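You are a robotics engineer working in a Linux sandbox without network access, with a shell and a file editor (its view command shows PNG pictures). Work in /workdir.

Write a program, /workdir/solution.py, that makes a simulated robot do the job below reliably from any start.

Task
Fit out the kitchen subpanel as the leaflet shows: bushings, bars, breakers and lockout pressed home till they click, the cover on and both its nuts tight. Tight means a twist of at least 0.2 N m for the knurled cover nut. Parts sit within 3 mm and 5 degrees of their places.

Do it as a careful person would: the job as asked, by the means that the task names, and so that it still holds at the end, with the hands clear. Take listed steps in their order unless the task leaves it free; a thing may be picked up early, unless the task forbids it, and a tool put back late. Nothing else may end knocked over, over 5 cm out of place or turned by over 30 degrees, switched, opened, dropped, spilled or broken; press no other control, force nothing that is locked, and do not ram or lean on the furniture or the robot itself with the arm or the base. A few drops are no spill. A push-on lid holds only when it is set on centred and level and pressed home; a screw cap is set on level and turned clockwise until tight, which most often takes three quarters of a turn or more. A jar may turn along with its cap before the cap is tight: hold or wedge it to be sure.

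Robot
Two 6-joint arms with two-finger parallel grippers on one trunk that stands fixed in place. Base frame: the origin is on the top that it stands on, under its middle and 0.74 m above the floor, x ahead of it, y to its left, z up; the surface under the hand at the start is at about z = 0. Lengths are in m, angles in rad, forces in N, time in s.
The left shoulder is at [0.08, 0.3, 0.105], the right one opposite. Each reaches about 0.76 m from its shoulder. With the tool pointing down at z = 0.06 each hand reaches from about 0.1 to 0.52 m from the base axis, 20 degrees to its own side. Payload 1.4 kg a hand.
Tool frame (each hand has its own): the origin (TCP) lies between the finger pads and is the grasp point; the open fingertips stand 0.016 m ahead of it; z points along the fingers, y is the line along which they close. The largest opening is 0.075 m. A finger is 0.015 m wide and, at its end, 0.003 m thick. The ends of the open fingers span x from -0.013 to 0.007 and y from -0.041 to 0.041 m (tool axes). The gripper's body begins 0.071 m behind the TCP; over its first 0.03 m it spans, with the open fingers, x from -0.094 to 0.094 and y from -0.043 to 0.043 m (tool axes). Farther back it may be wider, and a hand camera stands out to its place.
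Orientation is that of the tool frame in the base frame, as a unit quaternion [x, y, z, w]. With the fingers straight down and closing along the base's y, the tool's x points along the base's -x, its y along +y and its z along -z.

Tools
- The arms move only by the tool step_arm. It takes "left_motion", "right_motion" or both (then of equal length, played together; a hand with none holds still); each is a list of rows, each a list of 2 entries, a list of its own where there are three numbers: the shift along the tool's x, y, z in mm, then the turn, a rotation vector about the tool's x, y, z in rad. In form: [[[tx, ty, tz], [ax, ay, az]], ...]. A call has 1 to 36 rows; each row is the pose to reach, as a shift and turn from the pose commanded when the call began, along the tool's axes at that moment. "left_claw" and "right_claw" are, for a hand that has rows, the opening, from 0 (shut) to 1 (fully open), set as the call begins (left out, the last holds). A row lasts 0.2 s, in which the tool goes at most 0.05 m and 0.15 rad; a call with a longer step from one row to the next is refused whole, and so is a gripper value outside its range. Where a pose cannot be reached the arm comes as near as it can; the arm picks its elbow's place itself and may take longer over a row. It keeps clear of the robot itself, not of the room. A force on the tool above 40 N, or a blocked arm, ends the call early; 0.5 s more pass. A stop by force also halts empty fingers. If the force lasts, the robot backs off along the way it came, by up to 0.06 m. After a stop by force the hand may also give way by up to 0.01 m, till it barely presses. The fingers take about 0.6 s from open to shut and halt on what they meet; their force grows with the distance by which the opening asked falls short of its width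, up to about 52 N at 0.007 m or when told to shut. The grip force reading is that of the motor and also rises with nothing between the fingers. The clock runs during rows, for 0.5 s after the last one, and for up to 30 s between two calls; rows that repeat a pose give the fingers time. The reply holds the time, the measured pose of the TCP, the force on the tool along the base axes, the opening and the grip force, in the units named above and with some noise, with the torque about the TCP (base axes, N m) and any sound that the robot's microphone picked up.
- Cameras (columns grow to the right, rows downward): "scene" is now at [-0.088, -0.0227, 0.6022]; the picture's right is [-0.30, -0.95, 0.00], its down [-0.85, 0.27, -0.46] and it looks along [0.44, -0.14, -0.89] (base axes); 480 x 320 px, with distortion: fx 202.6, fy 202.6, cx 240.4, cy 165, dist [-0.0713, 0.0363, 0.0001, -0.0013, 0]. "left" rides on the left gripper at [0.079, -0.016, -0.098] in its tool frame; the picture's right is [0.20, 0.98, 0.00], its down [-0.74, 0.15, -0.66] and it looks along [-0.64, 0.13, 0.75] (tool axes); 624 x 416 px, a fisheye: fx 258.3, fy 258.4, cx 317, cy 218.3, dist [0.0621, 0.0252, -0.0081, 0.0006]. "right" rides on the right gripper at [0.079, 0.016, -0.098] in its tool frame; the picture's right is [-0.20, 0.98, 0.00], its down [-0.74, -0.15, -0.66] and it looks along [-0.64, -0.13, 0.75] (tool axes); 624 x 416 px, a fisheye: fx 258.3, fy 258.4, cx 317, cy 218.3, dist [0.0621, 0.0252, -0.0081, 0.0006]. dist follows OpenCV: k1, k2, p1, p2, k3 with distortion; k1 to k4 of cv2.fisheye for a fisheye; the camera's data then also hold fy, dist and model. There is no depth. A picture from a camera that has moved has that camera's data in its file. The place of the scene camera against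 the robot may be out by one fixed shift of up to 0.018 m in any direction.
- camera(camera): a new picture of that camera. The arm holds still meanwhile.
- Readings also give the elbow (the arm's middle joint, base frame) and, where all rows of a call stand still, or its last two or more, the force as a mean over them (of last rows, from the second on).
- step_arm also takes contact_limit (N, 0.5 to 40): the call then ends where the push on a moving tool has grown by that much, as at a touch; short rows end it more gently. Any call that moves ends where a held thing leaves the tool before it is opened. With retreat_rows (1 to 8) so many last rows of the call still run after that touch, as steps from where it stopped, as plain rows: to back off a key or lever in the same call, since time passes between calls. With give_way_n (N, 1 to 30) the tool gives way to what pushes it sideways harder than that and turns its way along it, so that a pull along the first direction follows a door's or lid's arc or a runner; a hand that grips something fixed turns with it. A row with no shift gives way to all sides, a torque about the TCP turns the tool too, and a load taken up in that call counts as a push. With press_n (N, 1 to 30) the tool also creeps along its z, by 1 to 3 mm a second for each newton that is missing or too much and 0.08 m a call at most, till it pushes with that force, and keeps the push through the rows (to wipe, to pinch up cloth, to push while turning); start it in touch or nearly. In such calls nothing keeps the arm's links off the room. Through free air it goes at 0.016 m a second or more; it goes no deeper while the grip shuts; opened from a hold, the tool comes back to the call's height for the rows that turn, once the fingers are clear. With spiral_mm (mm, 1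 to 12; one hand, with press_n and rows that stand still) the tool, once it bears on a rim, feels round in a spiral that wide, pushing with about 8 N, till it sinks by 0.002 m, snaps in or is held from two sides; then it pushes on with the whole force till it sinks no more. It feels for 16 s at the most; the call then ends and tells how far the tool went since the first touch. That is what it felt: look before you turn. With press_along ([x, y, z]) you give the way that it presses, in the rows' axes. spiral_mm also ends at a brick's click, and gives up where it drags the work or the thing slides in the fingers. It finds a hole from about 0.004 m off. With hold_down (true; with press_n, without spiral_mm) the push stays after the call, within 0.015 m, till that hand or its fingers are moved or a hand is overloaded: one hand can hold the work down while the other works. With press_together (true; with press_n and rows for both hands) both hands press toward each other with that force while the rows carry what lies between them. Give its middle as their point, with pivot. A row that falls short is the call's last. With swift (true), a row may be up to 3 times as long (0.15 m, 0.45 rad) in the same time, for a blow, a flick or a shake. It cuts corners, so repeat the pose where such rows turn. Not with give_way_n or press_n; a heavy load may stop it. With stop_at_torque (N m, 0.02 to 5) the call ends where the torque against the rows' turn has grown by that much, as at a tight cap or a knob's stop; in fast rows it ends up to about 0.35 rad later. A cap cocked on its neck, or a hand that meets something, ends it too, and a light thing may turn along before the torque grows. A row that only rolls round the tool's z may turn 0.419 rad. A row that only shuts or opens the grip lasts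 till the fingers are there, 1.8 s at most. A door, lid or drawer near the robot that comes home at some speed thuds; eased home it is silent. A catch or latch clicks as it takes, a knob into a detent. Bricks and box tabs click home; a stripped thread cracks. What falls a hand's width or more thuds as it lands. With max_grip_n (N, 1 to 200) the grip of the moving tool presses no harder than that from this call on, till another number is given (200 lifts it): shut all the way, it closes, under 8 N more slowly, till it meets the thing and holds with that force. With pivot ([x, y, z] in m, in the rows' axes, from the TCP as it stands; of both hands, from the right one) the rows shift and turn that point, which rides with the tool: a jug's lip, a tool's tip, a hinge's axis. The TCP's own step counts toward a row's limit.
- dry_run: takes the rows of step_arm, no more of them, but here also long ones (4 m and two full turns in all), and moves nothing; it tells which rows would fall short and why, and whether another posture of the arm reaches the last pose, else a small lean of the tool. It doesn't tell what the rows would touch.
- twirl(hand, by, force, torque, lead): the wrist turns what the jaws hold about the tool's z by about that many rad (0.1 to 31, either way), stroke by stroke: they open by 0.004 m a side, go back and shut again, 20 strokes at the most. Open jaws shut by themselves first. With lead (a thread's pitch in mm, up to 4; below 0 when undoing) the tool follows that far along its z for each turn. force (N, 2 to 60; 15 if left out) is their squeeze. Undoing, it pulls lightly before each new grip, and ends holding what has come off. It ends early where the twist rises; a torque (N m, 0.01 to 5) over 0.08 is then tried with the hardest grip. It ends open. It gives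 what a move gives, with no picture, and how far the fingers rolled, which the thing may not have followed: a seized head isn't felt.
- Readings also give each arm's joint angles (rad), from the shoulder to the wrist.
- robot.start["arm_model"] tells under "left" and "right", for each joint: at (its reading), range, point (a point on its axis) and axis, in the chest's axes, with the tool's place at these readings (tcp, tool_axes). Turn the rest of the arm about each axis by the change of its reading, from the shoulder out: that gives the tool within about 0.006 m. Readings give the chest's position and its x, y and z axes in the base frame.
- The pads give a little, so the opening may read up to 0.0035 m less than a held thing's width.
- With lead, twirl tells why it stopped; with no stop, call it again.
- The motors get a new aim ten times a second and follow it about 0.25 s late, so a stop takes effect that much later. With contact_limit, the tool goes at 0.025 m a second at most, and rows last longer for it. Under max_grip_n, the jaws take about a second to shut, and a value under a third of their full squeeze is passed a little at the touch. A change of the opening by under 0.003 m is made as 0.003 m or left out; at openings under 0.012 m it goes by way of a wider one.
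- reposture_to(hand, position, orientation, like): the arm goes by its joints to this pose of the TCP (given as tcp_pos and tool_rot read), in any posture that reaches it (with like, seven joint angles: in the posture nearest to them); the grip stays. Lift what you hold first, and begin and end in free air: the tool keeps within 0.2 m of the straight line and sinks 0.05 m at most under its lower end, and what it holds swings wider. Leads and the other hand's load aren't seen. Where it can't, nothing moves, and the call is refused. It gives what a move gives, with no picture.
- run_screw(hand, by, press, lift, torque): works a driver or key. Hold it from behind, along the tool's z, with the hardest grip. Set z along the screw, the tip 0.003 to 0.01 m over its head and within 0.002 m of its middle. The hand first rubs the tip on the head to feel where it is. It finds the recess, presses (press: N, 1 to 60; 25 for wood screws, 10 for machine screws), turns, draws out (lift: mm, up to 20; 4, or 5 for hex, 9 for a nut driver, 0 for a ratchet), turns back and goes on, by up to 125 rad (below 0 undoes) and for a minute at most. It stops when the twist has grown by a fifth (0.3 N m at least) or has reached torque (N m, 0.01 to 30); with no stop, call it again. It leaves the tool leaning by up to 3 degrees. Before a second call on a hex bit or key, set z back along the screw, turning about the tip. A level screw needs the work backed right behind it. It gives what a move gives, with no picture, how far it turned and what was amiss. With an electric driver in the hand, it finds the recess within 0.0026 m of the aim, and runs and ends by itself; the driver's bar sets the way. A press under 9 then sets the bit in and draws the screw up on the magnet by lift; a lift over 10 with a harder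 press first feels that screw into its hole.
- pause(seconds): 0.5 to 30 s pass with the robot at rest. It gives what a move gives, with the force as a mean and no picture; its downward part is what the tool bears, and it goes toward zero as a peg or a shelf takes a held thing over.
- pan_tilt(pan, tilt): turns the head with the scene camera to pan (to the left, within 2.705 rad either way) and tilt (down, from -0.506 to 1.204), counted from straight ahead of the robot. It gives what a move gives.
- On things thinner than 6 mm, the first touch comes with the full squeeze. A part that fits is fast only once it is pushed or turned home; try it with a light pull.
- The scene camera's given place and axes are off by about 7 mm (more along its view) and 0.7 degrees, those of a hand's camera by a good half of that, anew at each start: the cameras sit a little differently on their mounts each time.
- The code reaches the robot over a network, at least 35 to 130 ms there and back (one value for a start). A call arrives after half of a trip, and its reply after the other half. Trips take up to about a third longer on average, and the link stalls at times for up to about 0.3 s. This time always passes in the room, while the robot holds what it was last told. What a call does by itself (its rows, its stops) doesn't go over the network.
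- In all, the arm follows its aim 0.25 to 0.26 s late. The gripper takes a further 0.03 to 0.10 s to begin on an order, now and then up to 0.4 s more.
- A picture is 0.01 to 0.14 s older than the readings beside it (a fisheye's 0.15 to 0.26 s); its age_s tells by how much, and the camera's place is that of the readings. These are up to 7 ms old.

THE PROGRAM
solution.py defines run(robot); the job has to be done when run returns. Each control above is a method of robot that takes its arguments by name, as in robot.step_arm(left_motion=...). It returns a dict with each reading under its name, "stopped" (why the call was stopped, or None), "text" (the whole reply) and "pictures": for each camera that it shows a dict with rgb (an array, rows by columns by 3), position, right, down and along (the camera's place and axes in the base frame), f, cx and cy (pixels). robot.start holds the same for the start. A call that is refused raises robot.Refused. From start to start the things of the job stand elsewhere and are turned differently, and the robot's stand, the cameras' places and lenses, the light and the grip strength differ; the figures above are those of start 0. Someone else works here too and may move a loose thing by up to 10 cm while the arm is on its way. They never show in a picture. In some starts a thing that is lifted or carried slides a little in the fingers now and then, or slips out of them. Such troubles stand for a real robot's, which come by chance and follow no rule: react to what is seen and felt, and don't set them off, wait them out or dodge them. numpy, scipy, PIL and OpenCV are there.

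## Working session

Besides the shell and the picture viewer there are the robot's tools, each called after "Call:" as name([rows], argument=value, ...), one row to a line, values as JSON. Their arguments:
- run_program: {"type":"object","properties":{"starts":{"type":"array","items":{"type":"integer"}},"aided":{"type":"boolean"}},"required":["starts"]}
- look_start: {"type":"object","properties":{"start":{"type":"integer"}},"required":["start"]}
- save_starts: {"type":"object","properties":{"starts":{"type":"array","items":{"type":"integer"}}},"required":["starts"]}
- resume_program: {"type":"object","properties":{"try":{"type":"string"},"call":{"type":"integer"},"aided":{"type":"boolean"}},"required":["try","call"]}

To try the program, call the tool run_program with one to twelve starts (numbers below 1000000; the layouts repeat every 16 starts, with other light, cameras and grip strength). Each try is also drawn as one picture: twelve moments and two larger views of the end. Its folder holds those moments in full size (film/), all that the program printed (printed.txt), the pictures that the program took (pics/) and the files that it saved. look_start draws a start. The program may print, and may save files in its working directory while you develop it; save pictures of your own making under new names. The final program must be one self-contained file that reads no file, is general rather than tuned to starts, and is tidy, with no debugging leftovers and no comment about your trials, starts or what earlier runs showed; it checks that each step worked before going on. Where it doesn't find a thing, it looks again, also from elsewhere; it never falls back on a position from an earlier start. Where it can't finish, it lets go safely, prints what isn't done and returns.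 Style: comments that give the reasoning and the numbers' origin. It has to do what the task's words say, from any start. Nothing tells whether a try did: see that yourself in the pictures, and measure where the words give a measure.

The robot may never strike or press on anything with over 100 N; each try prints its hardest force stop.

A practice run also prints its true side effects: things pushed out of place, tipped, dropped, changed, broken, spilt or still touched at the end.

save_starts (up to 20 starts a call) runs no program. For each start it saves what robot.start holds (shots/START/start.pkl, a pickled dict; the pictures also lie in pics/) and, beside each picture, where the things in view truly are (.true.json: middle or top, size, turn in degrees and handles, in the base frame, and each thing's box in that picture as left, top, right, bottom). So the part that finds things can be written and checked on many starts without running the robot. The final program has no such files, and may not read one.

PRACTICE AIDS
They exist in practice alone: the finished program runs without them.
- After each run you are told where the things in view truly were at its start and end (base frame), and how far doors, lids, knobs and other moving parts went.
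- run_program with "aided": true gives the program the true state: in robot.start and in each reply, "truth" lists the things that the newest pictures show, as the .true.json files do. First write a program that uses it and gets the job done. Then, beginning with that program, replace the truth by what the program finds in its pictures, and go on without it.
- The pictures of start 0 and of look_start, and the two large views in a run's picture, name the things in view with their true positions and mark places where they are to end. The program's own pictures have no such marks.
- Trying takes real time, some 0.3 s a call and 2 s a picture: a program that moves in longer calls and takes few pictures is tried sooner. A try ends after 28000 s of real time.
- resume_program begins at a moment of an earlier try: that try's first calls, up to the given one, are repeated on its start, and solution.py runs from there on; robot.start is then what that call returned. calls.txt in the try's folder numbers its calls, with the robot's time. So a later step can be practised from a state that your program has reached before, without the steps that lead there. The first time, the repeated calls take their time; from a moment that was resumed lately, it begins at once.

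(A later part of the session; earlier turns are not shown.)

```bash
cd /workdir; ls runs | tail -5; wc -l src/*.py dev/*.py; cat runs/009_start7/dev.txt | cut -c1-220 | tail -70
```

```text
008_start3
008_start7
009_start10
009_start7
009_start9
   148 src/a_geom.py
   175 src/b_shapes.py
   158 src/c_vision.py
   194 src/c_vision2.py
   188 src/d_body.py
   184 src/e_arm.py
   113 src/f_route.py
   107 src/g_grasp.py
   100 src/h_world.py
   131 src/i_job.py
   281 src/j_job.py
    33 dev/ba.py
    36 dev/base0.py
    35 dev/base1.py
    34 dev/cam.py
    20 dev/devlog.py
    15 dev/e1.py
    12 dev/e2.py
    49 dev/e3.py
    40 dev/e4.py
    25 dev/e5.py
    14 dev/e6.py
    38 dev/fitfinger.py
    55 dev/fitgeo.py
    60 dev/fitgeo2.py
    15 dev/geo.py
    33 dev/kin.py
    47 dev/lib.py
    29 dev/mkset.py
    56 dev/sfm.py
    91 dev/shapes_dev.py
    13 dev/show.py
    21 dev/t1.py
    16 dev/t10.py
    31 dev/t2.py
    14 dev/t3.py
    16 dev/t4.py
    25 dev/t5.py
    21 dev/t6.py
    17 dev/t7.py
    11 dev/t8.py
    28 dev/t9.py
    14 dev/tile.py
  2743 total
[46s p8 m11]     new white [ 0.452 -0.593 -0.003] 4
[46s p8 m11] survey right [-0.86  1.05 -0.82 -0.09 -0.02 -0.05] missing ['yellow', 'blue', 'bushing', 'ground', 'cover', 'main', 'neutral', 'nut']
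[50s p9 m12]     see yellow 0.28 0.69 136 0.27 [ 0.1 -0.8 -1.9 -0.8  0.3  0.2]
[50s p9 m12]     new yellow [ 0.464 -0.451 -0.003] 4
[50s p9 m12]     new blue [ 0.321 -0.372 -0.001] 33
[50s p9 m12]     new bushing [ 0.203 -0.534  0.001] 0
[50s p9 m12]     new bushing [ 0.138 -0.46   0.001] 0
[50s p9 m12]     new main [ 0.448 -0.385 -0.004] 12
[50s p9 m12] survey right [-0.85  1.43 -1.35 -0.06 -0.02 -0.06] missing ['bushing', 'ground', 'cover', 'neutral', 'nut']
[54s p10 m13]     see yellow 0.43 0.62 94 0.19 [ 2.7 -0.3 -2.4 -0.5  1.1 -0.3]
[54s p10 m13] survey right [-0.62  0.96 -0.79  0.26 -0.04 -0.04] missing ['bushing', 'ground', 'cover', 'neutral', 'nut']
[57s p11 m14]     new bushing [ 0.18  -0.322  0.001] 0
[57s p11 m14] survey right [-0.64  1.39 -1.29 -0.07 -0.02 -0.83] missing ['ground', 'cover', 'neutral', 'nut']
[63s p12 m15]     new ground [ 0.531  0.125 -0.001] 21
[63s p12 m15]     new cover [0.278 0.163 0.001] 11
[63s p12 m15]     new neutral [ 0.454  0.029 -0.001] -22
[63s p12 m15]     new nut [ 0.57   0.053 -0.002] 0
[63s p12 m15]     new nut [ 0.591 -0.025 -0.001] 0
[63s p12 m15] survey right [ 1.09  0.96 -0.79  0.26 -0.04 -0.04] missing []
[63s p12 m15] ===== 0 bushing
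[73s p13 m16]     see blue 0.26 1.0 61 0.24 [-0.5  1.3  0.1  0.2 -0.4 -0.5]
[73s p13 m16]     see main 0.29 0.67 69 0.33 [ 2.5  2.  -1.  -0.5 -0.5  0.2]
[73s p13 m16]   pick right bushing 75 [1.9 3.  1.2 0.  0.  0. ] z 1.5 cost 0.29 lean 0.0 0.0
[75s p14 m17]   pick right bushing 20 [ 1.9 -0.4 -0.5  0.   0.   0. ] z 1.0 cost 0.29 lean 0.0 0.0
[83s p14 m26]   at grasp [-0.1  0.7 -0.7] [ 0.6 -0.1 -0.4]
[85s p14 m27]   gripped 28.8 29 [-0.2  0.2 -0.7] [-1.9  2.7 -0.3]
[93s p16 m28]     held 0.73 71 [ 0.3 -0.3  0.7 -0.6 -0.3 -0. ] free 0.88 [ 0.6 -1.7  0.4 -5.1 -1.6 -0. ] 28.6
[93s p16 m28]     box 0.58 471 [-0.8  2.1  3.1 -0.3  0.1 -0.1]
[93s p16 m28]   align bushing 16 [-0.5 -2.  -1.3 -0.3 -0.4  0.3]
[100s p16 m33]   lowered [ 0.2 -0.1 -0.1  0.4  0.4 -0.4] [ 0.5 -0.8  8. ]
[102s p16 m34]   note right None ['heard: snap']
[102s p16 m34]   press 14 [-0.  -0.3 28.6] [ 3.3 -0.3 15.4] 28.6
[108s p17 m37]     box 0.65 588 [-0.7  0.8  2.8 -0.5  0.1 -0.1]
[108s p17 m37]   check 0.81 89 [ 0.3 -0.2  0.5 -0.7 -1.5 -0. ]
[108s p17 m37]   DONE bushing snaps 1
[108s p17 m37] ===== 1 bushing
[114s p18 m38]   pick right bushing 75 [-2.   5.9 -3.3  0.   0.   0. ] z -1.5 cost 0.18 lean 0.0 0.0
[116s p19 m39]     see yellow 0.05 0.91 47 0.23 [ 0.6 -0.   1.4 -0.   0.1  0.4]
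[116s p19 m39]   pick right bushing 20 [ 1.2 -0.5  0.3  0.   0.   0. ] z -1.2 cost 0.18 lean 0.0 0.0
[119s p19 m42]   at grasp [-0.5  0.3  0.2] [-0.5 -0.6  1.3]
[121s p19 m43]   gripped 28.6 29 [-0.5  0.7  0.1] [-1.3  2.   1.3]
[130s p21 m45]     held 0.69 60 [ 0.2  0.3  1.  -0.4  0.2  0. ] free 0.78 [ 0.2 -0.6  0.5 -2.9 -0.2  0. ] 28.6
[130s p21 m45]     box 0.64 738 [-0.1 -1.1  0.9 -0.2 -0.1  0.1]
[130s p21 m45]   align bushing 16 [ 1.5  1.2  2.6 -0.5 -0.   0.1]
[137s p21 m50]   lowered [ 0.9  1.   2.2  0.1 -0.1  0.1] [-0.2 -1.1  7.8]
[139s p21 m51]   press 14 [-0.7  0.5 31.2] [ 1.1  0.6 15.5] 28.6
[141s p21 m52]   note right None ['heard: snap']
[141s p21 m52]   press 21 [-0.8  0.5 29.9] [ 2.9  0.4 21.6] 28.6
[147s p22 m55]     box 0.71 858 [-0.5 -0.5  1.2 -0.1  0.1  0.1]
[147s p22 m55]   check 0.82 82 [ 0.3 -0.1  0.7  0.4 -1.4  0. ]
[147s p22 m55]   DONE bushing snaps 1
[147s p22 m55] ===== 2 bushing
[152s p23 m56]   pick right bushing 75 [-3.1 -0.2 -3.   0.   0.   0. ] z 0.6 cost 0.19 lean 0.0 0.0
[155s p24 m57]     see yellow 0.14 0.87 86 0.29 [ 3.1 -1.2 -0.3 -1.6  0.5 -0.7]
[155s p24 m57]   pick right bushing 20 [ 0.6  0.2 -0.2  0.   0.   0. ] z 0.3 cost 0.19 lean 0.0 0.0
[158s p24 m60]   at grasp [-0.  -0.3  1.1] [-0.4  0.1  0.3]
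[160s p24 m61]   gripped 26.8 29 [-0.3 -0.3  0.8] [-0.8 -0.9  3.1]
[166s p26 m62]     held 0.66 50 [-1.9  4.2  4.  -0.8 -0.7  0. ] free 0.72 [-1.2  2.8  3.3 -3.2 -2.1 -0. ] 26.6
[166s p26 m62]     box 0.66 719 [-1.1  0.6  1.5 -0.  -0.3  0.1]
[166s p26 m62]   align bushing 16 [-1.6  4.2  5.  -0.7 -0.9  0. ]
[170s p27 m66]     held 0.55 58 [-0.4  0.8  0.3 -0.1  0.1 -0. ] free 0.83 [ 0.3 -0.5 -0.  -5.9 -3.1  0. ] 26.6
[170s p27 m66]     box 0.62 730 [-1.9  0.3  1.2 -0.1 -0.2  0.1]
[170s p27 m66]   align bushing 16 [ 1.3 -3.6 -3.7  0.5  0.8 -0.2]
[174s p28 m70]     held 0.75 47 [-1.8  3.9  3.6 -0.9 -0.4 -0. ] free 0.83 [-1.3  3.1  3.5 -2.7 -2.   0. ] 26.6
[174s p28 m70]     box 0.6 712 [-0.7  0.4  1.1  0.  -0.3  0. ]
[174s p28 m70]   align bushing 16 [-1.9  4.3  3.8 -0.6 -0.4  0.1]
[181s p28 m75]   lowered [ 0.2  0.4 12.8 -0.1 -0.1  0. ] [ 1.8 -0.1  7.1]
[198s p29 m76]   note right None ['the right tool went since the first touch: [0.0004, -0.0001, 0.0002]']
[198s p29 m76]   spiral [-1.1 -0.3 12.6  1.5  0.2 -0.2] [-1.2  1.   9.8]
[198s p29 m76] TROUBLE the bushing doesn't go in
```

```bash
cd /workdir; cat src/a_geom.py src/b_shapes.py
```

```text
import copy
import itertools
import math
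from collections import namedtuple

import cv2
import numpy as np
from scipy.optimize import least_squares
from scipy.spatial.transform import Rotation

MM = 1e-3
DEG = np.pi / 180
UP = np.array([0.0, 0.0, 1.0])


# ----------------------------------------------------------------------------
# Poses: 4 x 4 matrices.  A "twist" is a shift and a rotation vector.
# ----------------------------------------------------------------------------

def rot(v):
    return cv2.Rodrigues(np.asarray(v, float).reshape(3, 1))[0]


def rotvec(R):
    return Rotation.from_matrix(R).as_rotvec()


def pose(p=(0, 0, 0), R=None):
    T = np.eye(4)
    T[:3, 3] = p
    if R is not None:
        T[:3, :3] = R
    return T


def flat(x, y, yaw=0.0, z=0.0):
    """The pose of a thing that stands upright."""
    return pose((x, y, z), rot(UP * yaw))


def inv(T):
    return pose(-T[:3, :3].T @ T[:3, 3], T[:3, :3].T)


def apply(T, X):
    return np.asarray(X, float) @ T[:3, :3].T + T[:3, 3]


def moved(T, twist):
    """T shifted and turned along and about its own axes."""
    return T @ pose(twist[:3], rot(twist[3:]))


def twist_to(A, B):
    """The twist that moves A to B."""
    D = inv(A) @ B
    return np.r_[D[:3, 3], rotvec(D[:3, :3])]


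def shifted(T, d):
    """T shifted along the outer frame's axes."""
    return pose(T[:3, 3] + d, T[:3, :3])


def raised(T, h):
    return shifted(T, UP * h)


def blend(A, B, f):
    return moved(A, f * twist_to(A, B))


def yaw_of(T):
    return np.arctan2(T[1, 0] - T[0, 1], T[0, 0] + T[1, 1])


def tilt_of(T):
    return np.arccos(np.clip(T[2, 2], -1, 1))


def wrap(a, period=2 * np.pi):
    return (a + period / 2) % period - period / 2


def unit(v):
    return v / (np.linalg.norm(v, axis=-1, keepdims=True) + 1e-12)


def norm(v):
    return float(np.linalg.norm(v))


def hand_down(yaw, lean=(0.0, 0.0)):
    """The tool's axes: fingers down, the camera looking toward `yaw`, then the
    fingertips swung by the angle |lean| toward the level direction `lean`."""
    return rot((lean[1], -lean[0], 0)) @ rot(UP * yaw) @ np.diag([-1.0, 1.0, -1.0])


class Lens:
    """Between a camera's own axes (right, down, along) and its pixels."""

    def __init__(self, pic):
        self.f = np.array([pic["f"], pic.get("fy", pic["f"])], float)
        self.c = np.array([pic["cx"], pic["cy"]], float)
        self.k = np.array(pic["dist"], float)
        self.fisheye = pic["model"] == "fisheye"
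        self.size = pic["rgb"].shape[1::-1]

    def _stretch(self, t):
        k, t2 = self.k, t * t
        return 1 + t2 * (k[0] + t2 * (k[1] + t2 * (k[2] + t2 * k[3])))

    def _distort(self, xy):
        k, x, y = self.k, xy[..., 0], xy[..., 1]
        r2 = x * x + y * y
        g = 1 + r2 * (k[0] + r2 * (k[1] + r2 * k[4]))
        return np.stack([x * g + 2 * k[2] * x * y + k[3] * (r2 + 2 * x * x),
                         y * g + 2 * k[3] * x * y + k[2] * (r2 + 2 * y * y)], -1)

    def pixel(self, X):
        if not self.fisheye:
            return self._distort(X[..., :2] / np.maximum(X[..., 2:], 1e-3)) * self.f + self.c
        r = np.hypot(X[..., 0], X[..., 1]) + 1e-12
        t = np.arctan2(r, X[..., 2])
        return X[..., :2] * (t * self._stretch(t) / r)[..., None] * self.f + self.c

    def ray(self, uv):
        d = (np.asarray(uv, float) - self.c) / self.f
        if not self.fisheye:
            xy = d
            for _ in range(12):
                xy = xy + d - self._distort(xy)
            return unit(np.concatenate([xy, np.ones_like(xy[..., :1])], -1))
        r = np.hypot(d[..., 0], d[..., 1]) + 1e-12
        t = r
        for _ in range(8):
            t = r / self._stretch(t)
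        return np.concatenate([d * (np.sin(t) / r)[..., None], np.cos(t)[..., None]], -1)

    def slope(self, X):
        """d pixel / d X, n x 2 x 3."""
        uv = self.pixel(X)
        return np.stack([(self.pixel(X + 1e-6 * e) - uv) / 1e-6 for e in np.eye(3)], -1)


def camera_place(pic):
    u, _, vt = np.linalg.svd(np.array([pic["right"], pic["down"], pic["along"]], float).T)
    return pose(pic["position"], u @ vt)


# ----------------------------------------------------------------------------
# The things as blocks and upright discs.  Sizes are in mm, measured from many
# hand-camera pictures of the parts.  Each thing's origin is the middle of its
# foot, and its axes are those of the box once it is fitted: x to the back,
# y to the left.
# ----------------------------------------------------------------------------

# How the hand cameras show an upward face of each material (sRGB).
COLOURS = dict(wood=(135, 115, 88), grey=(83, 81, 75), lid=(126, 124, 117), black=(44, 41, 38),
               white=(163, 154, 140), steel=(111, 106, 95), hole=(23, 19, 13), copper=(103, 56, 32),
               green=(44, 96, 50), yellow=(170, 132, 27), blue=(49, 74, 128), orange=(170, 82, 37),
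               bore=(53, 23, 10), red=(161, 51, 43), brass=(126, 87, 30), paper=(191, 181, 164),
               card=(107, 100, 87), label=(205, 173, 40))
SHADE, WHITE_SHADE = 0.4, 0.12  # the light comes from above: upright faces are this much darker, in logs


def tint(rgb):
    """Log brightness and two log colour ratios; a shadow changes only the first."""
    r, g, b = np.moveaxis(np.log(np.asarray(rgb, np.float32) + 12), -1, 0)
    return np.stack([(r + g + b) / 3, 1.5 * (r - g), 1.2 * ((r + g) / 2 - b)], -1)


Solid = namedtuple("Solid", "round colour lo hi sharp")  # sharp: its edges show well enough to fit


def block(colour, x, y, z, sharp=True):
    """x, y and z are ranges; one number h stands for -h to h."""
    lo, hi = np.array([sorted(r) if np.ndim(r) else (-r, r) for r in (x, y, z)], float).T * MM
    return Solid(False, colour, lo, hi, sharp)


def disc(colour, x, y, r, z, sharp=True):
    return block(colour, (x - r, x + r), (y - r, y + r), z, sharp)._replace(round=True)


def frame(colour, x, y, wall, z):
    """Four walls inside the ranges x and y."""
    return [block(colour, (x[0], x[0] + wall), y, z), block(colour, (x[1] - wall, x[1]), y, z),
            block(colour, x, (y[0], y[0] + wall), z), block(colour, x, (y[1] - wall, y[1]), z)]


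class Shape:
    """Solids, with points along their edges to look for in a picture.
    With `slant`, the whole leans back by that much x for each z."""

    def __init__(self, solids, spacing=2.5 * MM, slant=0.0):
        self.solids = solids
        self.lean, self.unlean = (np.eye(3) + np.outer(UP, (s, 0, 0)) for s in (slant, -slant))
        self.round = np.array([s.round for s in solids])
        self.lo, self.hi = np.array([s.lo for s in solids]), np.array([s.hi for s in solids])
        self.tint = tint([COLOURS[s.colour] for s in solids])
        self.shade = np.outer([WHITE_SHADE if s.colour == "white" else SHADE for s in solids], (1, 0, 0))
        lo, hi = (self.lo @ self.lean).min(0), (self.hi @ self.lean).max(0)
        self.middle, self.half, self.radius = (lo + hi) / 2, (hi - lo) / 2, norm(hi - lo) / 2
        self.fixed_edges = [(P @ self.lean, unit(D @ self.lean), np.full(len(P), k))
                            for k, s in enumerate(solids) if s.sharp for P, D in self._edges_of(s, spacing)]

    @staticmethod
    def _edges_of(s, spacing):
        size, middle = s.hi - s.lo, (s.lo + s.hi) / 2
        printed = size[2] < 0.5 * MM
        if s.round:
            a = np.linspace(0, 2 * np.pi, max(16, int(4 * size[0] / spacing)), endpoint=False)
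            out, along = np.c_[np.cos(a), np.sin(a), 0 * a], np.c_[-np.sin(a), np.cos(a), 0 * a]
            for end in (1,) if printed else (-1, 1):
                yield middle + (out + end * UP) * size / 2, along
            return
        for axis in range(3):
            n = int((size[axis] - 2 * MM) / spacing)  # corners are blurred: keep 1 mm from them
            along = np.eye(3)[axis]
            for signs in itertools.product((-1, 1), (1,) if printed else (-1, 1)) if n > 0 else ():
                steps = ((np.arange(n) + 0.5) / n - 0.5) * (size[axis] - 2 * MM)
                yield middle + np.insert(signs, axis, 0) * size / 2 + np.outer(steps, along), np.tile(along, (n, 1))

    def edges(self, eye):
        """Points, their directions and their solids, with the discs' outlines as seen from eye."""
        parts = list(self.fixed_edges)
        for k, s in enumerate(self.solids):
            if s.round and s.sharp and s.hi[2] - s.lo[2] > 4 * MM:
                middle, r = (s.lo + s.hi)[:2] / 2, (s.hi[0] - s.lo[0]) / 2
                v = eye[:2] - middle
                z = s.lo[2] + (s.hi[2] - s.lo[2]) * np.array([0.2, 0.4, 0.6, 0.8])
                for a in np.arctan2(v[1], v[0]) + np.array([-1, 1]) * np.arccos(r / max(r, norm(v))):
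                    xy = middle + r * np.array([np.cos(a), np.sin(a)])
                    parts.append((np.c_[np.tile(xy, (4, 1)), z], np.tile(UP, (4, 1)), np.full(4, k)))
        return [np.concatenate(column) for column in zip(*parts)]

    def cast(self, eye, rays):
        """Where rays first hit: the distance, the solid and the axis of the face."""
        eye, rays = eye @ self.unlean, rays @ self.unlean + 1e-12
        best, solid, face = np.full(len(rays), np.inf), np.zeros(len(rays), int), np.zeros(len(rays), int)
        per = np.ascontiguousarray(1 / rays.T)
        level = (rays[:, :2] ** 2).sum(1)
        for k, s in enumerate(self.solids):
            a, b = (s.lo - eye)[:, None] * per, (s.hi - eye)[:, None] * per
            near, far = np.minimum(a, b), np.maximum(a, b)
            if s.round:
                c, r = ((s.lo + s.hi) / 2 - eye)[:2], (s.hi[0] - s.lo[0]) / 2
                ahead = rays[:, :2] @ c
                square = ahead ** 2 - level * (c @ c - r * r)
                root = np.sqrt(np.maximum(square, 0))
                near[:2], far[:2] = np.where(square > 0, (ahead - root) / level, np.inf), (ahead + root) / level
            t = near.max(0)
            hit = (t < far.min(0)) & (t > 0) & (t < best)
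            best[hit], solid[hit], face[hit] = t[hit], k, near[:, hit].argmax(0)
        return best, solid, face

    def distance(self, points):
        """From each point to the nearest solid; below zero inside one."""
        out = np.abs((points @ self.unlean)[:, None] - (self.lo + self.hi) / 2)
        over = out - (self.hi - self.lo) / 2
        if self.round.any():
            rim = np.hypot(out[:, self.round, 0], out[:, self.round, 1]) - (self.hi - self.lo)[self.round, 0] / 2
            over[:, self.round, 0], over[:, self.round, 1] = rim, -1.0
        over[..., 0] /= norm(self.lean[2])
        return (np.linalg.norm(np.maximum(over, 0), axis=2) + np.minimum(over.max(2), 0)).min(1)


FLOOR, RIM, STUD_TOP = 16.0, 62.0, 76.0
HOLES = [(-68.0, y) for y in (90.0, 30.0, -30.0, -90.0)]
HOLDERS = dict(neutral=(-30.0, 52.0), ground=(-30.0, -52.0))
STUDS = [(-30.0, 119.0), (-30.0, -119.0)]
RAIL_X, RAIL_FLOOR, PITCH = 45.0, 19.5, 28.0


def box_solids():
    solids = [block("grey", 100, 135, (13, FLOOR))] + frame("grey", (-100, 100), (-135, 135), 3, (13, RIM))
    solids += [block("wood", x, 159, (0, 12), sharp=False) for x in ((-46, -17), (57, 86))]
    solids += [disc("hole", x, y, 11.1, (FLOOR, FLOOR + 0.05)) for x, y in HOLES]
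    for colour, (x, y) in zip(("white", "green"), HOLDERS.values()):
        solids += frame(colour, (x - 11.2, x + 11.2), (y - 44.2, y + 44.2), 4, (FLOOR, 25))
        solids += [block(colour, (x - 10, x + 10), (y - 43, y + 43), (FLOOR, 17), sharp=False)]
    for x, y in STUDS:
        solids += [disc("grey", x, y, 6.6, (FLOOR, RIM)), disc("white", x, y, 3, (RIM, STUD_TOP))]
    solids += [block("black", (2, 88), 112, (FLOOR, RAIL_FLOOR), sharp=False),
               block("black", (2, 6), 116.5, (FLOOR, 31)), block("black", (84, 88), 116.5, (FLOOR, 31), sharp=False),
               block("copper", (47, 69.4), 106.4, (RAIL_FLOOR, RAIL_FLOOR + 0.3))]
    solids += [block("black", (3, 87), (k * PITCH - 1, k * PITCH + 1), (FLOOR, 27)) for k in (-4, -3, -2, -1, 0, 1, 2, 4)]
    return solids


def breaker_solids(body, top, half, handle, screws):
    return [block(body, 37.8, half, (0, 40)), block(top, 23, half, (40, 56)),
            block("black", (-14.1, -5.8), handle, (56, 67))] + [disc("steel", -30.5, y, 4.3, (40, 40.4)) for y in screws]


def bar_solids(colour):
    return [block(colour, 7, 40, (0, 12.8)), block("steel", 5.2, 37.8, (12.8, 21.6))]


SHAPES = {kind: Shape(solids) for kind, solids in dict(
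    bushing=[disc("orange", 0, 0, 9.7, (0, 10.5)), disc("orange", 0, 0, 15, (10.5, 21.3)),
             disc("bore", 0, 0, 7.7, (21.3, 21.35))],
    neutral=bar_solids("white"), ground=bar_solids("green"),
    main=breaker_solids("black", "black", 26.3, 19.5, (-14, 14)),
    yellow=breaker_solids("black", "yellow", 12.4, 5.7, (0,)),
    blue=breaker_solids("black", "blue", 12.4, 5.7, (0,)),
    white=breaker_solids("white", "white", 12.4, 5.7, (0,)),
    cover=[block("lid", (-105, 20), 140, (0, 3)), block("lid", (69.4, 105), 140, (0, 3)),
           block("lid", (20, 69.4), (112.4, 140), (0, 3)), block("lid", (20, 69.4), (-140, -112.4), (0, 3)),
           block("black", (-19.7, -6.5), 34.3, (3, 30)), block("label", (-81.7, -53.9), 40, (3, 3.1)),
           block("white", (73.7, 83.2), 110, (3, 3.1))] + [disc("hole", x, y, 3.8, (3, 3.05)) for x, y in STUDS],
    nut=[disc("brass", 0, 0, 12.9, (0, 13.7)), disc("bore", 0, 0, 2.8, (13.7, 13.75))],
    lockout=[block("red", 8, 23.4, (0, 20))]).items()}
SHAPES["box"] = Shape(box_solids(), 4 * MM)
# The leaflet stands on a plate, its origin in the middle of its lower edge, with a prop behind it.
SHAPES["leaflet"] = Shape([block("paper", (0, 3), 210, (0, 259)), block("card", (3, 190), 210, (0, 2)),
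                           block("card", (3, 90), 160, (2, 130), sharp=False)], 8 * MM, slant=0.52)
# The robot's own feet: the head's mast, and each arm's plate and pedestal.
SHAPES["mast"] = Shape([disc("grey", -30, 0, 55, (0, 600), sharp=False)])
SHAPES["pedestal"] = Shape([block("black", 32, 102, (0, 5), sharp=False), disc("black", 0, 0, 48, (0, 150), sharp=False)])
# The room that a parked arm takes, from its base along its swing.
SHAPES["parked arm"] = Shape([block("black", (-60, 300), 65, (120, 480), sharp=False)])
```

```bash
cd /workdir; cat src/c_vision.py src/c_vision2.py
```

```text
# ----------------------------------------------------------------------------
# Seeing: a shape is laid over a picture and moved until its edges lie on the
# picture's edges.  That gives its pose against the camera to a few tenths of a
# millimetre, whatever the arm's readings are worth.
# ----------------------------------------------------------------------------

class Thing:
    """A shape at a pose in the base frame."""

    def __init__(self, kind, T, shape=None):
        self.kind, self.T, self.shape = kind, T, shape or SHAPES[kind]
        self.seen_in = None  # the view that its pose comes from
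        self.facing = 0.0    # how much better it has fitted this way round than turned about

    def at(self, T):
        return Thing(self.kind, T, self.shape)

    @property
    def middle(self):
        return apply(self.T, self.shape.middle)

    def distance(self, points):
        return self.shape.distance(apply(inv(self.T), points))


# share: how many of the edge points that should show were found; count: how many should show.
Fit = namedtuple("Fit", "T information share count")
Trace = namedtuple("Trace", "depth thing solid tint")


class View:
    """A picture, where its camera is believed to be, and which pixels the hand leaves free."""

    def __init__(self, pic, place):
        self.lens, self.place = Lens(pic), place
        self.rgb = pic["rgb"].astype(np.float32)
        self.free = np.ones(self.rgb.shape[:2], np.uint8)
        if self.lens.fisheye:  # its picture is a disc as wide as the frame
            self.free = cv2.circle(0 * self.free, self.lens.c.round().astype(int), self.lens.size[0] // 2 - 6, 1, -1)

    def pixel(self, X):
        return self.lens.pixel(apply(inv(self.place), X))

    def rays(self, uv):
        return self.lens.ray(uv) @ self.place[:3, :3].T

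    def hide(self, points, rim=2):
        """Marks what a convex body with these points hides."""
        hull = cv2.convexHull(self.pixel(points).round().astype(np.int32))
        cv2.fillConvexPoly(self.free, hull, 0)
        cv2.polylines(self.free, [hull], True, 0, 2 * rim)

    def inside(self, X):
        X = apply(inv(self.place), X)
        uv = self.lens.pixel(X)
        return (X[:, 2] > 0.3 * np.linalg.norm(X, axis=1)) & (uv > 2).all(1) & (uv < np.subtract(self.lens.size, 3)).all(1)

    def shows(self, X):
        ok = self.inside(X)
        u, v = self.pixel(X[ok]).round().astype(int).T
        ok[ok] = self.free[v, u] > 0
        return ok

    def trace(self, things, uv):
        """What the pixels should show if the things stood on the bare bench."""
        rays, eye, n = self.rays(uv), self.place[:3, 3], len(uv)
        out = Trace(np.full(n, np.inf), np.full(n, -1), np.zeros(n, int), np.tile(tint(COLOURS["wood"]), (n, 1)))
        for i, thing in enumerate(things):
            to = thing.middle - eye
            near = np.flatnonzero(to @ to - np.maximum(rays @ to, 0) ** 2 < thing.shape.radius ** 2)
            if len(near):
                depth, solid, face = thing.shape.cast(apply(inv(thing.T), eye), rays[near] @ thing.T[:3, :3])
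                first = depth < out.depth[near]
                near, solid = near[first], solid[first]
                out.depth[near], out.thing[near], out.solid[near] = depth[first], i, solid
                out.tint[near] = thing.shape.tint[solid] - thing.shape.shade[solid] * (face[first, None] != 2)
        return out

    def normals(self, X, D):
        """The pixels of edge points, the normals of their edges, and how broadside the edges are seen."""
        uv = self.pixel(X)
        along = (self.pixel(X + 1e-4 * D) - uv) / 1e-4
        broad = np.linalg.norm(along, axis=1) * np.linalg.norm(X - self.place[:3, 3], axis=1) / self.lens.f[0]
        return uv, unit(along)[:, ::-1] * (-1, 1), broad

    def outline(self, thing, others):
        """The thing's edge points that should show as one clean step in colour:
        points, normals in the picture, the steps, and weights."""
        eye = self.place[:3, 3]
        P, D, K = thing.shape.edges(apply(inv(thing.T), eye))
        ok = self.shows(apply(thing.T, P))
        P, K, X = P[ok], K[ok], apply(thing.T, P[ok])
        uv, N, broad = self.normals(X, D[ok] @ thing.T[:3, :3].T)
        hits = self.trace([thing] + others, np.vstack([uv + s * N for s in (-0.3, 0.3, -1.6, 1.6)]))
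        depth, which, solid, colour = (a.reshape(4, len(P), *a.shape[1:]) for a in hits)
        gap = depth[:2] - np.linalg.norm(X - eye, axis=1)
        own = (which[:2] == 0) & (solid[:2] == K) & (np.abs(gap) < 3 * MM)
        step = colour[1] - colour[0]
        size = np.linalg.norm(step, axis=1)
        clean = np.linalg.norm(colour[3] - colour[2] - step, axis=1) < 0.5 * size
        ok = own.any(0) & (gap.min(0) > -3 * MM) & (broad > 0.3) & (size > 0.2) & clean
        # A mere change of shade carries a gleam and shifts with the light, so it counts less.
        mere_shade = np.abs(step[:, 1:]).max(1) + np.maximum(np.abs(step[:, 0]) - SHADE, 0) < 1e-3
        return P[ok], N[ok], step[ok], (np.minimum(1, broad) * np.where(mere_shade, 0.3, 1))[ok]

    def find_edges(self, uv, N, step, reach):
        """Along each normal: how far off the expected step in colour lies, and how clear it is."""
        s = np.arange(-reach - 1.5, reach + 1.6, 0.5)
        profile = 0
        for aside in (-1, 0, 1):
            at = (uv[:, None] + s[:, None] * N[:, None] + aside * (N[:, None, ::-1] * (1, -1))).astype(np.float32)
            profile = profile + cv2.remap(self.rgb, at, None, cv2.INTER_CUBIC, borderMode=cv2.BORDER_REPLICATE) / 3
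        colour, s, i = tint(np.maximum(profile, 0)), s[2:-2], np.arange(len(uv))
        # The lens spreads an edge so that about 0.45 of a sure step lies within two pixels.
        rise = np.einsum("nsc,nc->ns", colour[:, 4:] - colour[:, :-4], step / (0.45 * (step ** 2).sum(1))[:, None])
        peak = np.pad((rise[:, 1:-1] >= rise[:, :-2]) & (rise[:, 1:-1] > rise[:, 2:]), ((0, 0), (1, 1)))
        score = peak * np.clip(rise, 0, 1) * np.exp(-0.5 * (s / reach) ** 2)
        j = score.argmax(1)
        # In logs the peak leans to the dark side, so the edge is placed by the plain values.
        across = profile[i, np.minimum(j + 5, len(s) + 3)] - profile[i, np.maximum(j - 1, 0)]
        plain = np.einsum("nsc,nc->ns", profile[:, 4:] - profile[:, :-4], across)
        mass = np.maximum(plain - 0.5 * plain[i, j, None], 0) * (np.abs(s - s[j, None]) <= 1.6)
        found = (score[i, j] > 0.12) & (mass.sum(1) > 0)
        return (mass * s).sum(1) / (mass.sum(1) + 1e-9), found * np.clip(rise[i, j], 0, 1)

    def adjust(self, T, spread, outline, reaches):
        """Moves the pose T, known to within `spread` (a twist of sigmas), onto the picture's edges,
        seeking them within ever fewer pixels."""
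        start, prior = T, np.diag(np.asarray(spread, float) ** -2.0)
        fit = Fit(T, np.zeros((6, 6)), 0.0, 0)
        for reach in reaches:
            P, N, step, weight = outline(T)
            if len(P) < 10:
                return Fit(T, np.zeros((6, 6)), 0.0, len(P))
            local = inv(self.place) @ T
            X = apply(local, P)
            off, clear = self.find_edges(self.lens.pixel(X), N, step, reach)
            A = np.einsum("na,nak->nk", N, self.lens.slope(X)) @ local[:3, :3]
            J, d = np.c_[A, np.cross(P, A)], np.zeros(6)
            # An edge is good to half a pixel, but neighbours err alike: count 60 points at most.
            trust, weight = weight, weight * clear * min(1, 60 / len(P)) / 0.5 ** 2
            for scale in reach * np.array([1.0, 0.6, 0.4, 0.3, 0.3]):
                w = weight / (1 + ((off - J @ d) / scale) ** 2) ** 2
                information = (J.T * w) @ J
                d = np.linalg.solve(information + prior, J.T @ (w * off) + prior @ twist_to(T, start))
            T = moved(T, d)
            fit = Fit(T, information, float(np.average((np.abs(off - J @ d) < 0.9) & (clear > 0.25), weights=trust)), len(P))
        return fit

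    def fit(self, thing, others, spread, reaches=(6, 4, 2.5, 2)):
        return self.adjust(thing.T, spread, lambda T: self.outline(thing.at(T), others), reaches)


def spread_of(shift, height, tilt, turn):
    """Sigmas of a pose, from mm and degrees."""
    return np.array([shift * MM, shift * MM, height * MM, tilt * DEG, tilt * DEG, turn * DEG])


# ----------------------------------------------------------------------------
# Finding: patches of a thing's colour give places to try; there its whole
# colouring is matched for a rough pose, which the edge fit then has to confirm.
# ----------------------------------------------------------------------------

BENCH = np.array([(0.0, -0.78), (0.75, 0.48)])  # the bench top ahead of the robot: least and greatest x, y

# For each kind: the colour that gives it away, that patch's middle and width (mm), the angle after
# which it looks the same (degrees), and how far its middle may be from where the patch seems to be.
Mark = namedtuple("Mark", "colour middle width period span")
MARKS = dict(box=Mark("green", (-30, -52, 22), 30, 360, 30), cover=Mark("label", (-68, 0, 3), 30, 360, 24),
             bushing=Mark("orange", (0, 0, 16), 26, 0, 9), nut=Mark("brass", (0, 0, 9), 22, 0, 9),
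             neutral=Mark("white", (0, 0, 10), 14, 180, 33), ground=Mark("green", (0, 0, 8), 14, 180, 33),
             lockout=Mark("red", (0, 0, 14), 20, 180, 21), main=Mark("black", (0, 0, 40), 50, 360, 30),
             yellow=Mark("yellow", (0, 0, 51), 24, 360, 21), blue=Mark("blue", (0, 0, 51), 24, 360, 21),
             white=Mark("white", (0, 0, 40), 28, 360, 30))
BREAKERS = ("main", "yellow", "blue", "white")


def grid(xs, ys):
    return np.stack(np.meshgrid(xs, ys, indexing="ij"), -1).reshape(-1, 2)


def on_bench(xy):
    return ((xy >= BENCH[0]) & (xy <= BENCH[1])).all(-1)


def overlap(thing, others):
    """Whether the thing's core lies where another thing already is."""
    core = apply(thing.T, thing.shape.middle + np.outer((-0.6, -0.3, 0, 0.3, 0.6), thing.shape.half * (1, 1, 0)))
    return any(other.distance(core).min() < (15 if other.kind == "leaflet" else 2) * MM for other in others)


class Finder:
    """Looks for things in one view."""

    def __init__(self, view):
        self.view, self.maps = view, {}
        # Brightness and colour cast differ from picture to picture; the bench's wood is the standard.
        rgb = cv2.GaussianBlur(view.rgb, (0, 0), 0.7)
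        spots = np.c_[grid(*np.linspace(*BENCH, 90).T), np.zeros(90 * 90)]
        u, v = view.pixel(spots[view.shows(spots)]).round().astype(int).T
        wood = rgb[v, u][np.linalg.norm((tint(rgb[v, u]) - tint(COLOURS["wood"]))[:, 1:], axis=1) < 0.22]
        self.tint = tint(rgb * (np.divide(COLOURS["wood"], np.median(wood, axis=0)) if len(wood) > 50 else 1))

    def likeness(self, colour):
        """From 0 to 1 for each pixel: how well it passes for that material, lit or in shade.
        Saturation changes with the light far more than hue does."""
        if colour not in self.maps:
            level, a, b = tint(COLOURS[colour])
            strength = math.hypot(a, b)
            light, x, y = np.moveaxis(self.tint, -1, 0)
            darkest = level - (0.3 if colour in ("white", "paper") else 0.6)  # darker white would be grey
            off = ((light - np.clip(light, darkest, level + 0.3)) / 0.12) ** 2 \
                + (((a * x + b * y) / strength - strength) / (0.05 + 0.19 * strength)) ** 2 \
                + ((a * y - b * x) / strength / (0.05 + 0.06 * strength)) ** 2
            self.maps[colour] = np.float32(1 / (1 + (off / 3) ** 2))
        return self.maps[colour]

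    def evidence(self, colour, X):
        """For each point: up to 1 where it shows in that colour, down to -1 where bare wood shows, 0 if hidden."""
        if ("evidence", colour) not in self.maps:
            own = self.likeness(colour)
            wood = self.likeness("wood")
            self.maps["evidence", colour] = (own - 0.3 * (1 - own) - 0.7 * wood * (1 - own)) * self.view.free
        uv = self.view.pixel(X).astype(np.float32)
        return cv2.remap(self.maps["evidence", colour], uv, None, cv2.INTER_LINEAR, borderValue=0)

    def patches(self, kind, others, most=6, within=np.inf):
        """Middles of the clearest patches of the kind's colour that none of the other things explains."""
        mark, cell = MARKS[kind], 4 * MM
        xs, ys = (np.arange(a, b, cell) for a, b in BENCH.T)
        X = np.c_[grid(xs, ys), np.full(len(xs) * len(ys), mark.middle[2] * MM)]
        level = np.zeros(len(X), np.float32)
        eye = self.view.place[:3, 3]
        behind = eye + (X - eye) * eye[2] / (eye[2] - X[0, 2])  # beyond the bench there is wall, as pale as a part
        seen = np.flatnonzero(self.view.shows(X) & on_bench(behind[:, :2]) & (np.linalg.norm(X - eye, axis=1) < within))
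        uv = self.view.pixel(X[seen])
        u, v = uv.round().astype(int).T
        level[seen] = self.likeness(mark.colour)[v, u] * (1 - 0.7 * self.likeness("wood")[v, u])
        coloured = level[seen] > 0.15
        if coloured.any():
            level[seen[coloured]] *= self.view.trace(others, uv[coloured]).thing < 0
        level = cv2.GaussianBlur(level.reshape(len(xs), len(ys)), (0, 0), 0.35 * mark.width * MM / cell).ravel()
        found = []
        while len(found) < most and level.max() > 0.17:
            found.append(X[level.argmax()])
            level[np.linalg.norm(X - found[-1], axis=1) < (mark.span + mark.width / 2) * MM] = 0
        return found

    def pattern(self, thing, others):
        """Points on the thing's visible skin and just outside its outline, in its own axes, by colour."""
        view, eye = self.view, self.view.place[:3, 3]
        uv = view.pixel(apply(thing.T, thing.shape.edges(UP)[0]))
        cell = max(1.0, np.sqrt(np.ptp(uv, axis=0).prod() / (3000 if thing.shape.radius > 0.1 else 350)))
        us, vs = (np.arange(a - 2.5 * cell, b + 2.5 * cell, cell) for a, b in zip(uv.min(0), uv.max(0)))
        uv = grid(us, vs)
        hits, clear = view.trace([thing] + others, uv), view.trace([thing], uv).thing < 0
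        skin = hits.thing == 0
        ring = clear & (hits.thing < 0) & (cv2.dilate(np.uint8(skin).reshape(len(us), -1), np.ones((5, 5))).ravel() > 0)
        depth = np.where(skin, hits.depth, norm(thing.middle - eye))
        P = apply(inv(thing.T), eye + view.rays(uv) * depth[:, None])
        colours = np.array([s.colour for s in thing.shape.solids])[hits.solid * skin]
        return {c: P[skin & (colours == c)] for c in set(colours[skin])}, P[ring]

    def match(self, thing, others, shifts):
        """How well the thing's colouring fits at each level shift of its pose, from -1 to 1."""
        (skin, ring), key = self.pattern(thing, others), MARKS[thing.kind].colour
        if not skin:
            return np.full(len(shifts), -1.0)
        total, weights = 0, 0
        for colour, P in skin.items():  # a small patch of its own colour tells more than its size
            weight = np.sqrt(len(P)) * (2 if colour == key else 1)
            total += weight * self.evidence(colour, apply(thing.T, P[::1 + len(P) // 150]) + shifts[:, None]).mean(1)
            weights += weight
        if len(ring) == 0:
            return total / weights
        spill = self.evidence(key, apply(thing.T, ring[::1 + len(ring) // 150]) + shifts[:, None])
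        return total / weights - np.maximum(spill, 0).mean(1)

    def poses_at(self, kind, patch, others, turns=None):
        """The likeliest upright poses, each with its match, of a thing whose mark is near that patch."""
        mark = MARKS[kind]
        steps = np.linspace(-1, 1, 11) * mark.span * MM
        shifts = np.c_[grid(steps, steps), np.zeros(len(steps) ** 2)]
        found = []
        for yaw in np.arange(-mark.period / 2, mark.period / 2 + 1e-3 * (not mark.period), 12) * DEG if turns is None else turns:
            T = flat(*(patch - rot(UP * yaw) @ mark.middle * MM)[:2], yaw)
            scores = self.match(Thing(kind, T), others, shifts)
            found.append((scores.max(), shifted(T, shifts[scores.argmax()])))
        best = []
        for score, T in sorted(found, key=lambda f: -f[0]):
            if all(abs(wrap(yaw_of(T) - yaw_of(other), mark.period * DEG)) > 20 * DEG for _, other in best):
                best.append((score, T))
        return [(score, T) for score, T in best[:3] if score > best[0][0] - 0.15]

    def confirm(self, kind, T, others):
        """Fits the edges from a rough pose.  Returns a mark out of 1 for edges and colouring, and the fit."""
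        fit = self.view.fit(Thing(kind, T), others, spread_of(6, 3, 1, 10), (7, 5, 3, 2, 2))
        match = self.match(Thing(kind, fit.T), others, np.zeros((1, 3)))[0] if fit.count >= 30 else 0.0
        return (2 * fit.share + match) / 3 * np.clip(match / 0.25, 0, 1), fit

    def best_of(self, kind, poses, others):
        return max((self.confirm(kind, T, others) for T in poses), key=lambda tried: tried[0], default=(0.0, None))

    def face(self, thing, others):
        """A breaker's ends differ only by its handle and screw, so the evidence of views is added up."""
        if thing.kind in BREAKERS and thing.facing < 0.25:
            (mark, fit), (turned, other) = (self.confirm(thing.kind, thing.T @ flat(0, 0, a), others) for a in (0, np.pi))
            thing.facing += (mark - turned) * min(1.0, fit.count / 200) ** 2
            if thing.facing < 0:
                thing.T, thing.facing = other.T, -thing.facing

    def refind(self, thing, others):
        """The mark and fit of a known thing.  From one posture to the next it seems to move some mm."""
        best = self.best_of(thing.kind, [thing.T], others)
        if best[0] < 0.65:
            mark = MARKS[thing.kind]
            turns = yaw_of(thing.T) + (np.array([-12, 0, 12]) * DEG if mark.period else np.zeros(1))
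            poses = [T for _, T in self.poses_at(thing.kind, apply(thing.T, np.array(mark.middle) * MM), others, turns)]
            best = max(best, self.best_of(thing.kind, poses, others), key=lambda tried: tried[0])
        return best

    def search(self, kind, others, within):
        """The things of that kind that show, apart from the other things, the best first."""
        found = []
        for patch in self.patches(kind, others, within=within):
            around = others + [thing for _, thing in found]
            mark, fit = self.best_of(kind, [T for match, T in self.poses_at(kind, patch, around) if match > 0.05], around)
            if mark > 0.56 and fit.count >= 45 and not overlap(Thing(kind, fit.T), around):
                found.append((mark, Thing(kind, fit.T)))
        return [thing for _, thing in sorted(found, key=lambda f: -f[0])]

    def leaflet(self, box):
        """The leaflet stands behind the box: its pale lower margin, with wood before and beside it."""
        slant = SHAPES["leaflet"].lean
        edge = [(0, y, z) for y in np.linspace(-0.2, 0.2, 30) for z in (0.003, 0.009)]
        sides = [(0, y, z) for y in (-0.207, -0.2, 0.2, 0.207) for z in np.linspace(0.01, 0.25, 14)]
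        around = [(x, y, 0) for y in np.linspace(-0.22, 0.22, 30) for x in (-0.006, -0.018)]
        around += [(0, y, z) for y in (-0.23, -0.217, 0.217, 0.23) for z in np.linspace(0.0, 0.1, 12)]
        places = apply(box.T, np.c_[grid(np.arange(0.11, 0.31, 0.005), np.arange(-0.2, 0.12, 0.006)), np.zeros(40 * 54)])
        hidden = copy.copy(self.view)
        hidden.free = self.view.free.copy()
        hidden.hide(apply(box.T, box.shape.edges(UP)[0]), 1)
        paper = (self.likeness("paper") * (self.tint[..., 0] > tint(COLOURS["wood"])[0]) - self.likeness("wood")) * hidden.free
        best = (-np.inf, None)
        for yaw in yaw_of(box.T) + np.arange(-25, 26, 2.5) * DEG:
            inner, outer = (cv2.remap(paper, self.view.pixel(np.array(P) @ slant @ rot(UP * yaw).T + places[:, None])
                                      .astype(np.float32), None, cv2.INTER_LINEAR).mean(1) for P in (edge + sides, around))
            k = (inner - outer).argmax()
            best = max(best, (inner[k] - outer[k], flat(*places[k, :2], yaw)), key=lambda b: b[0])
        return best
```

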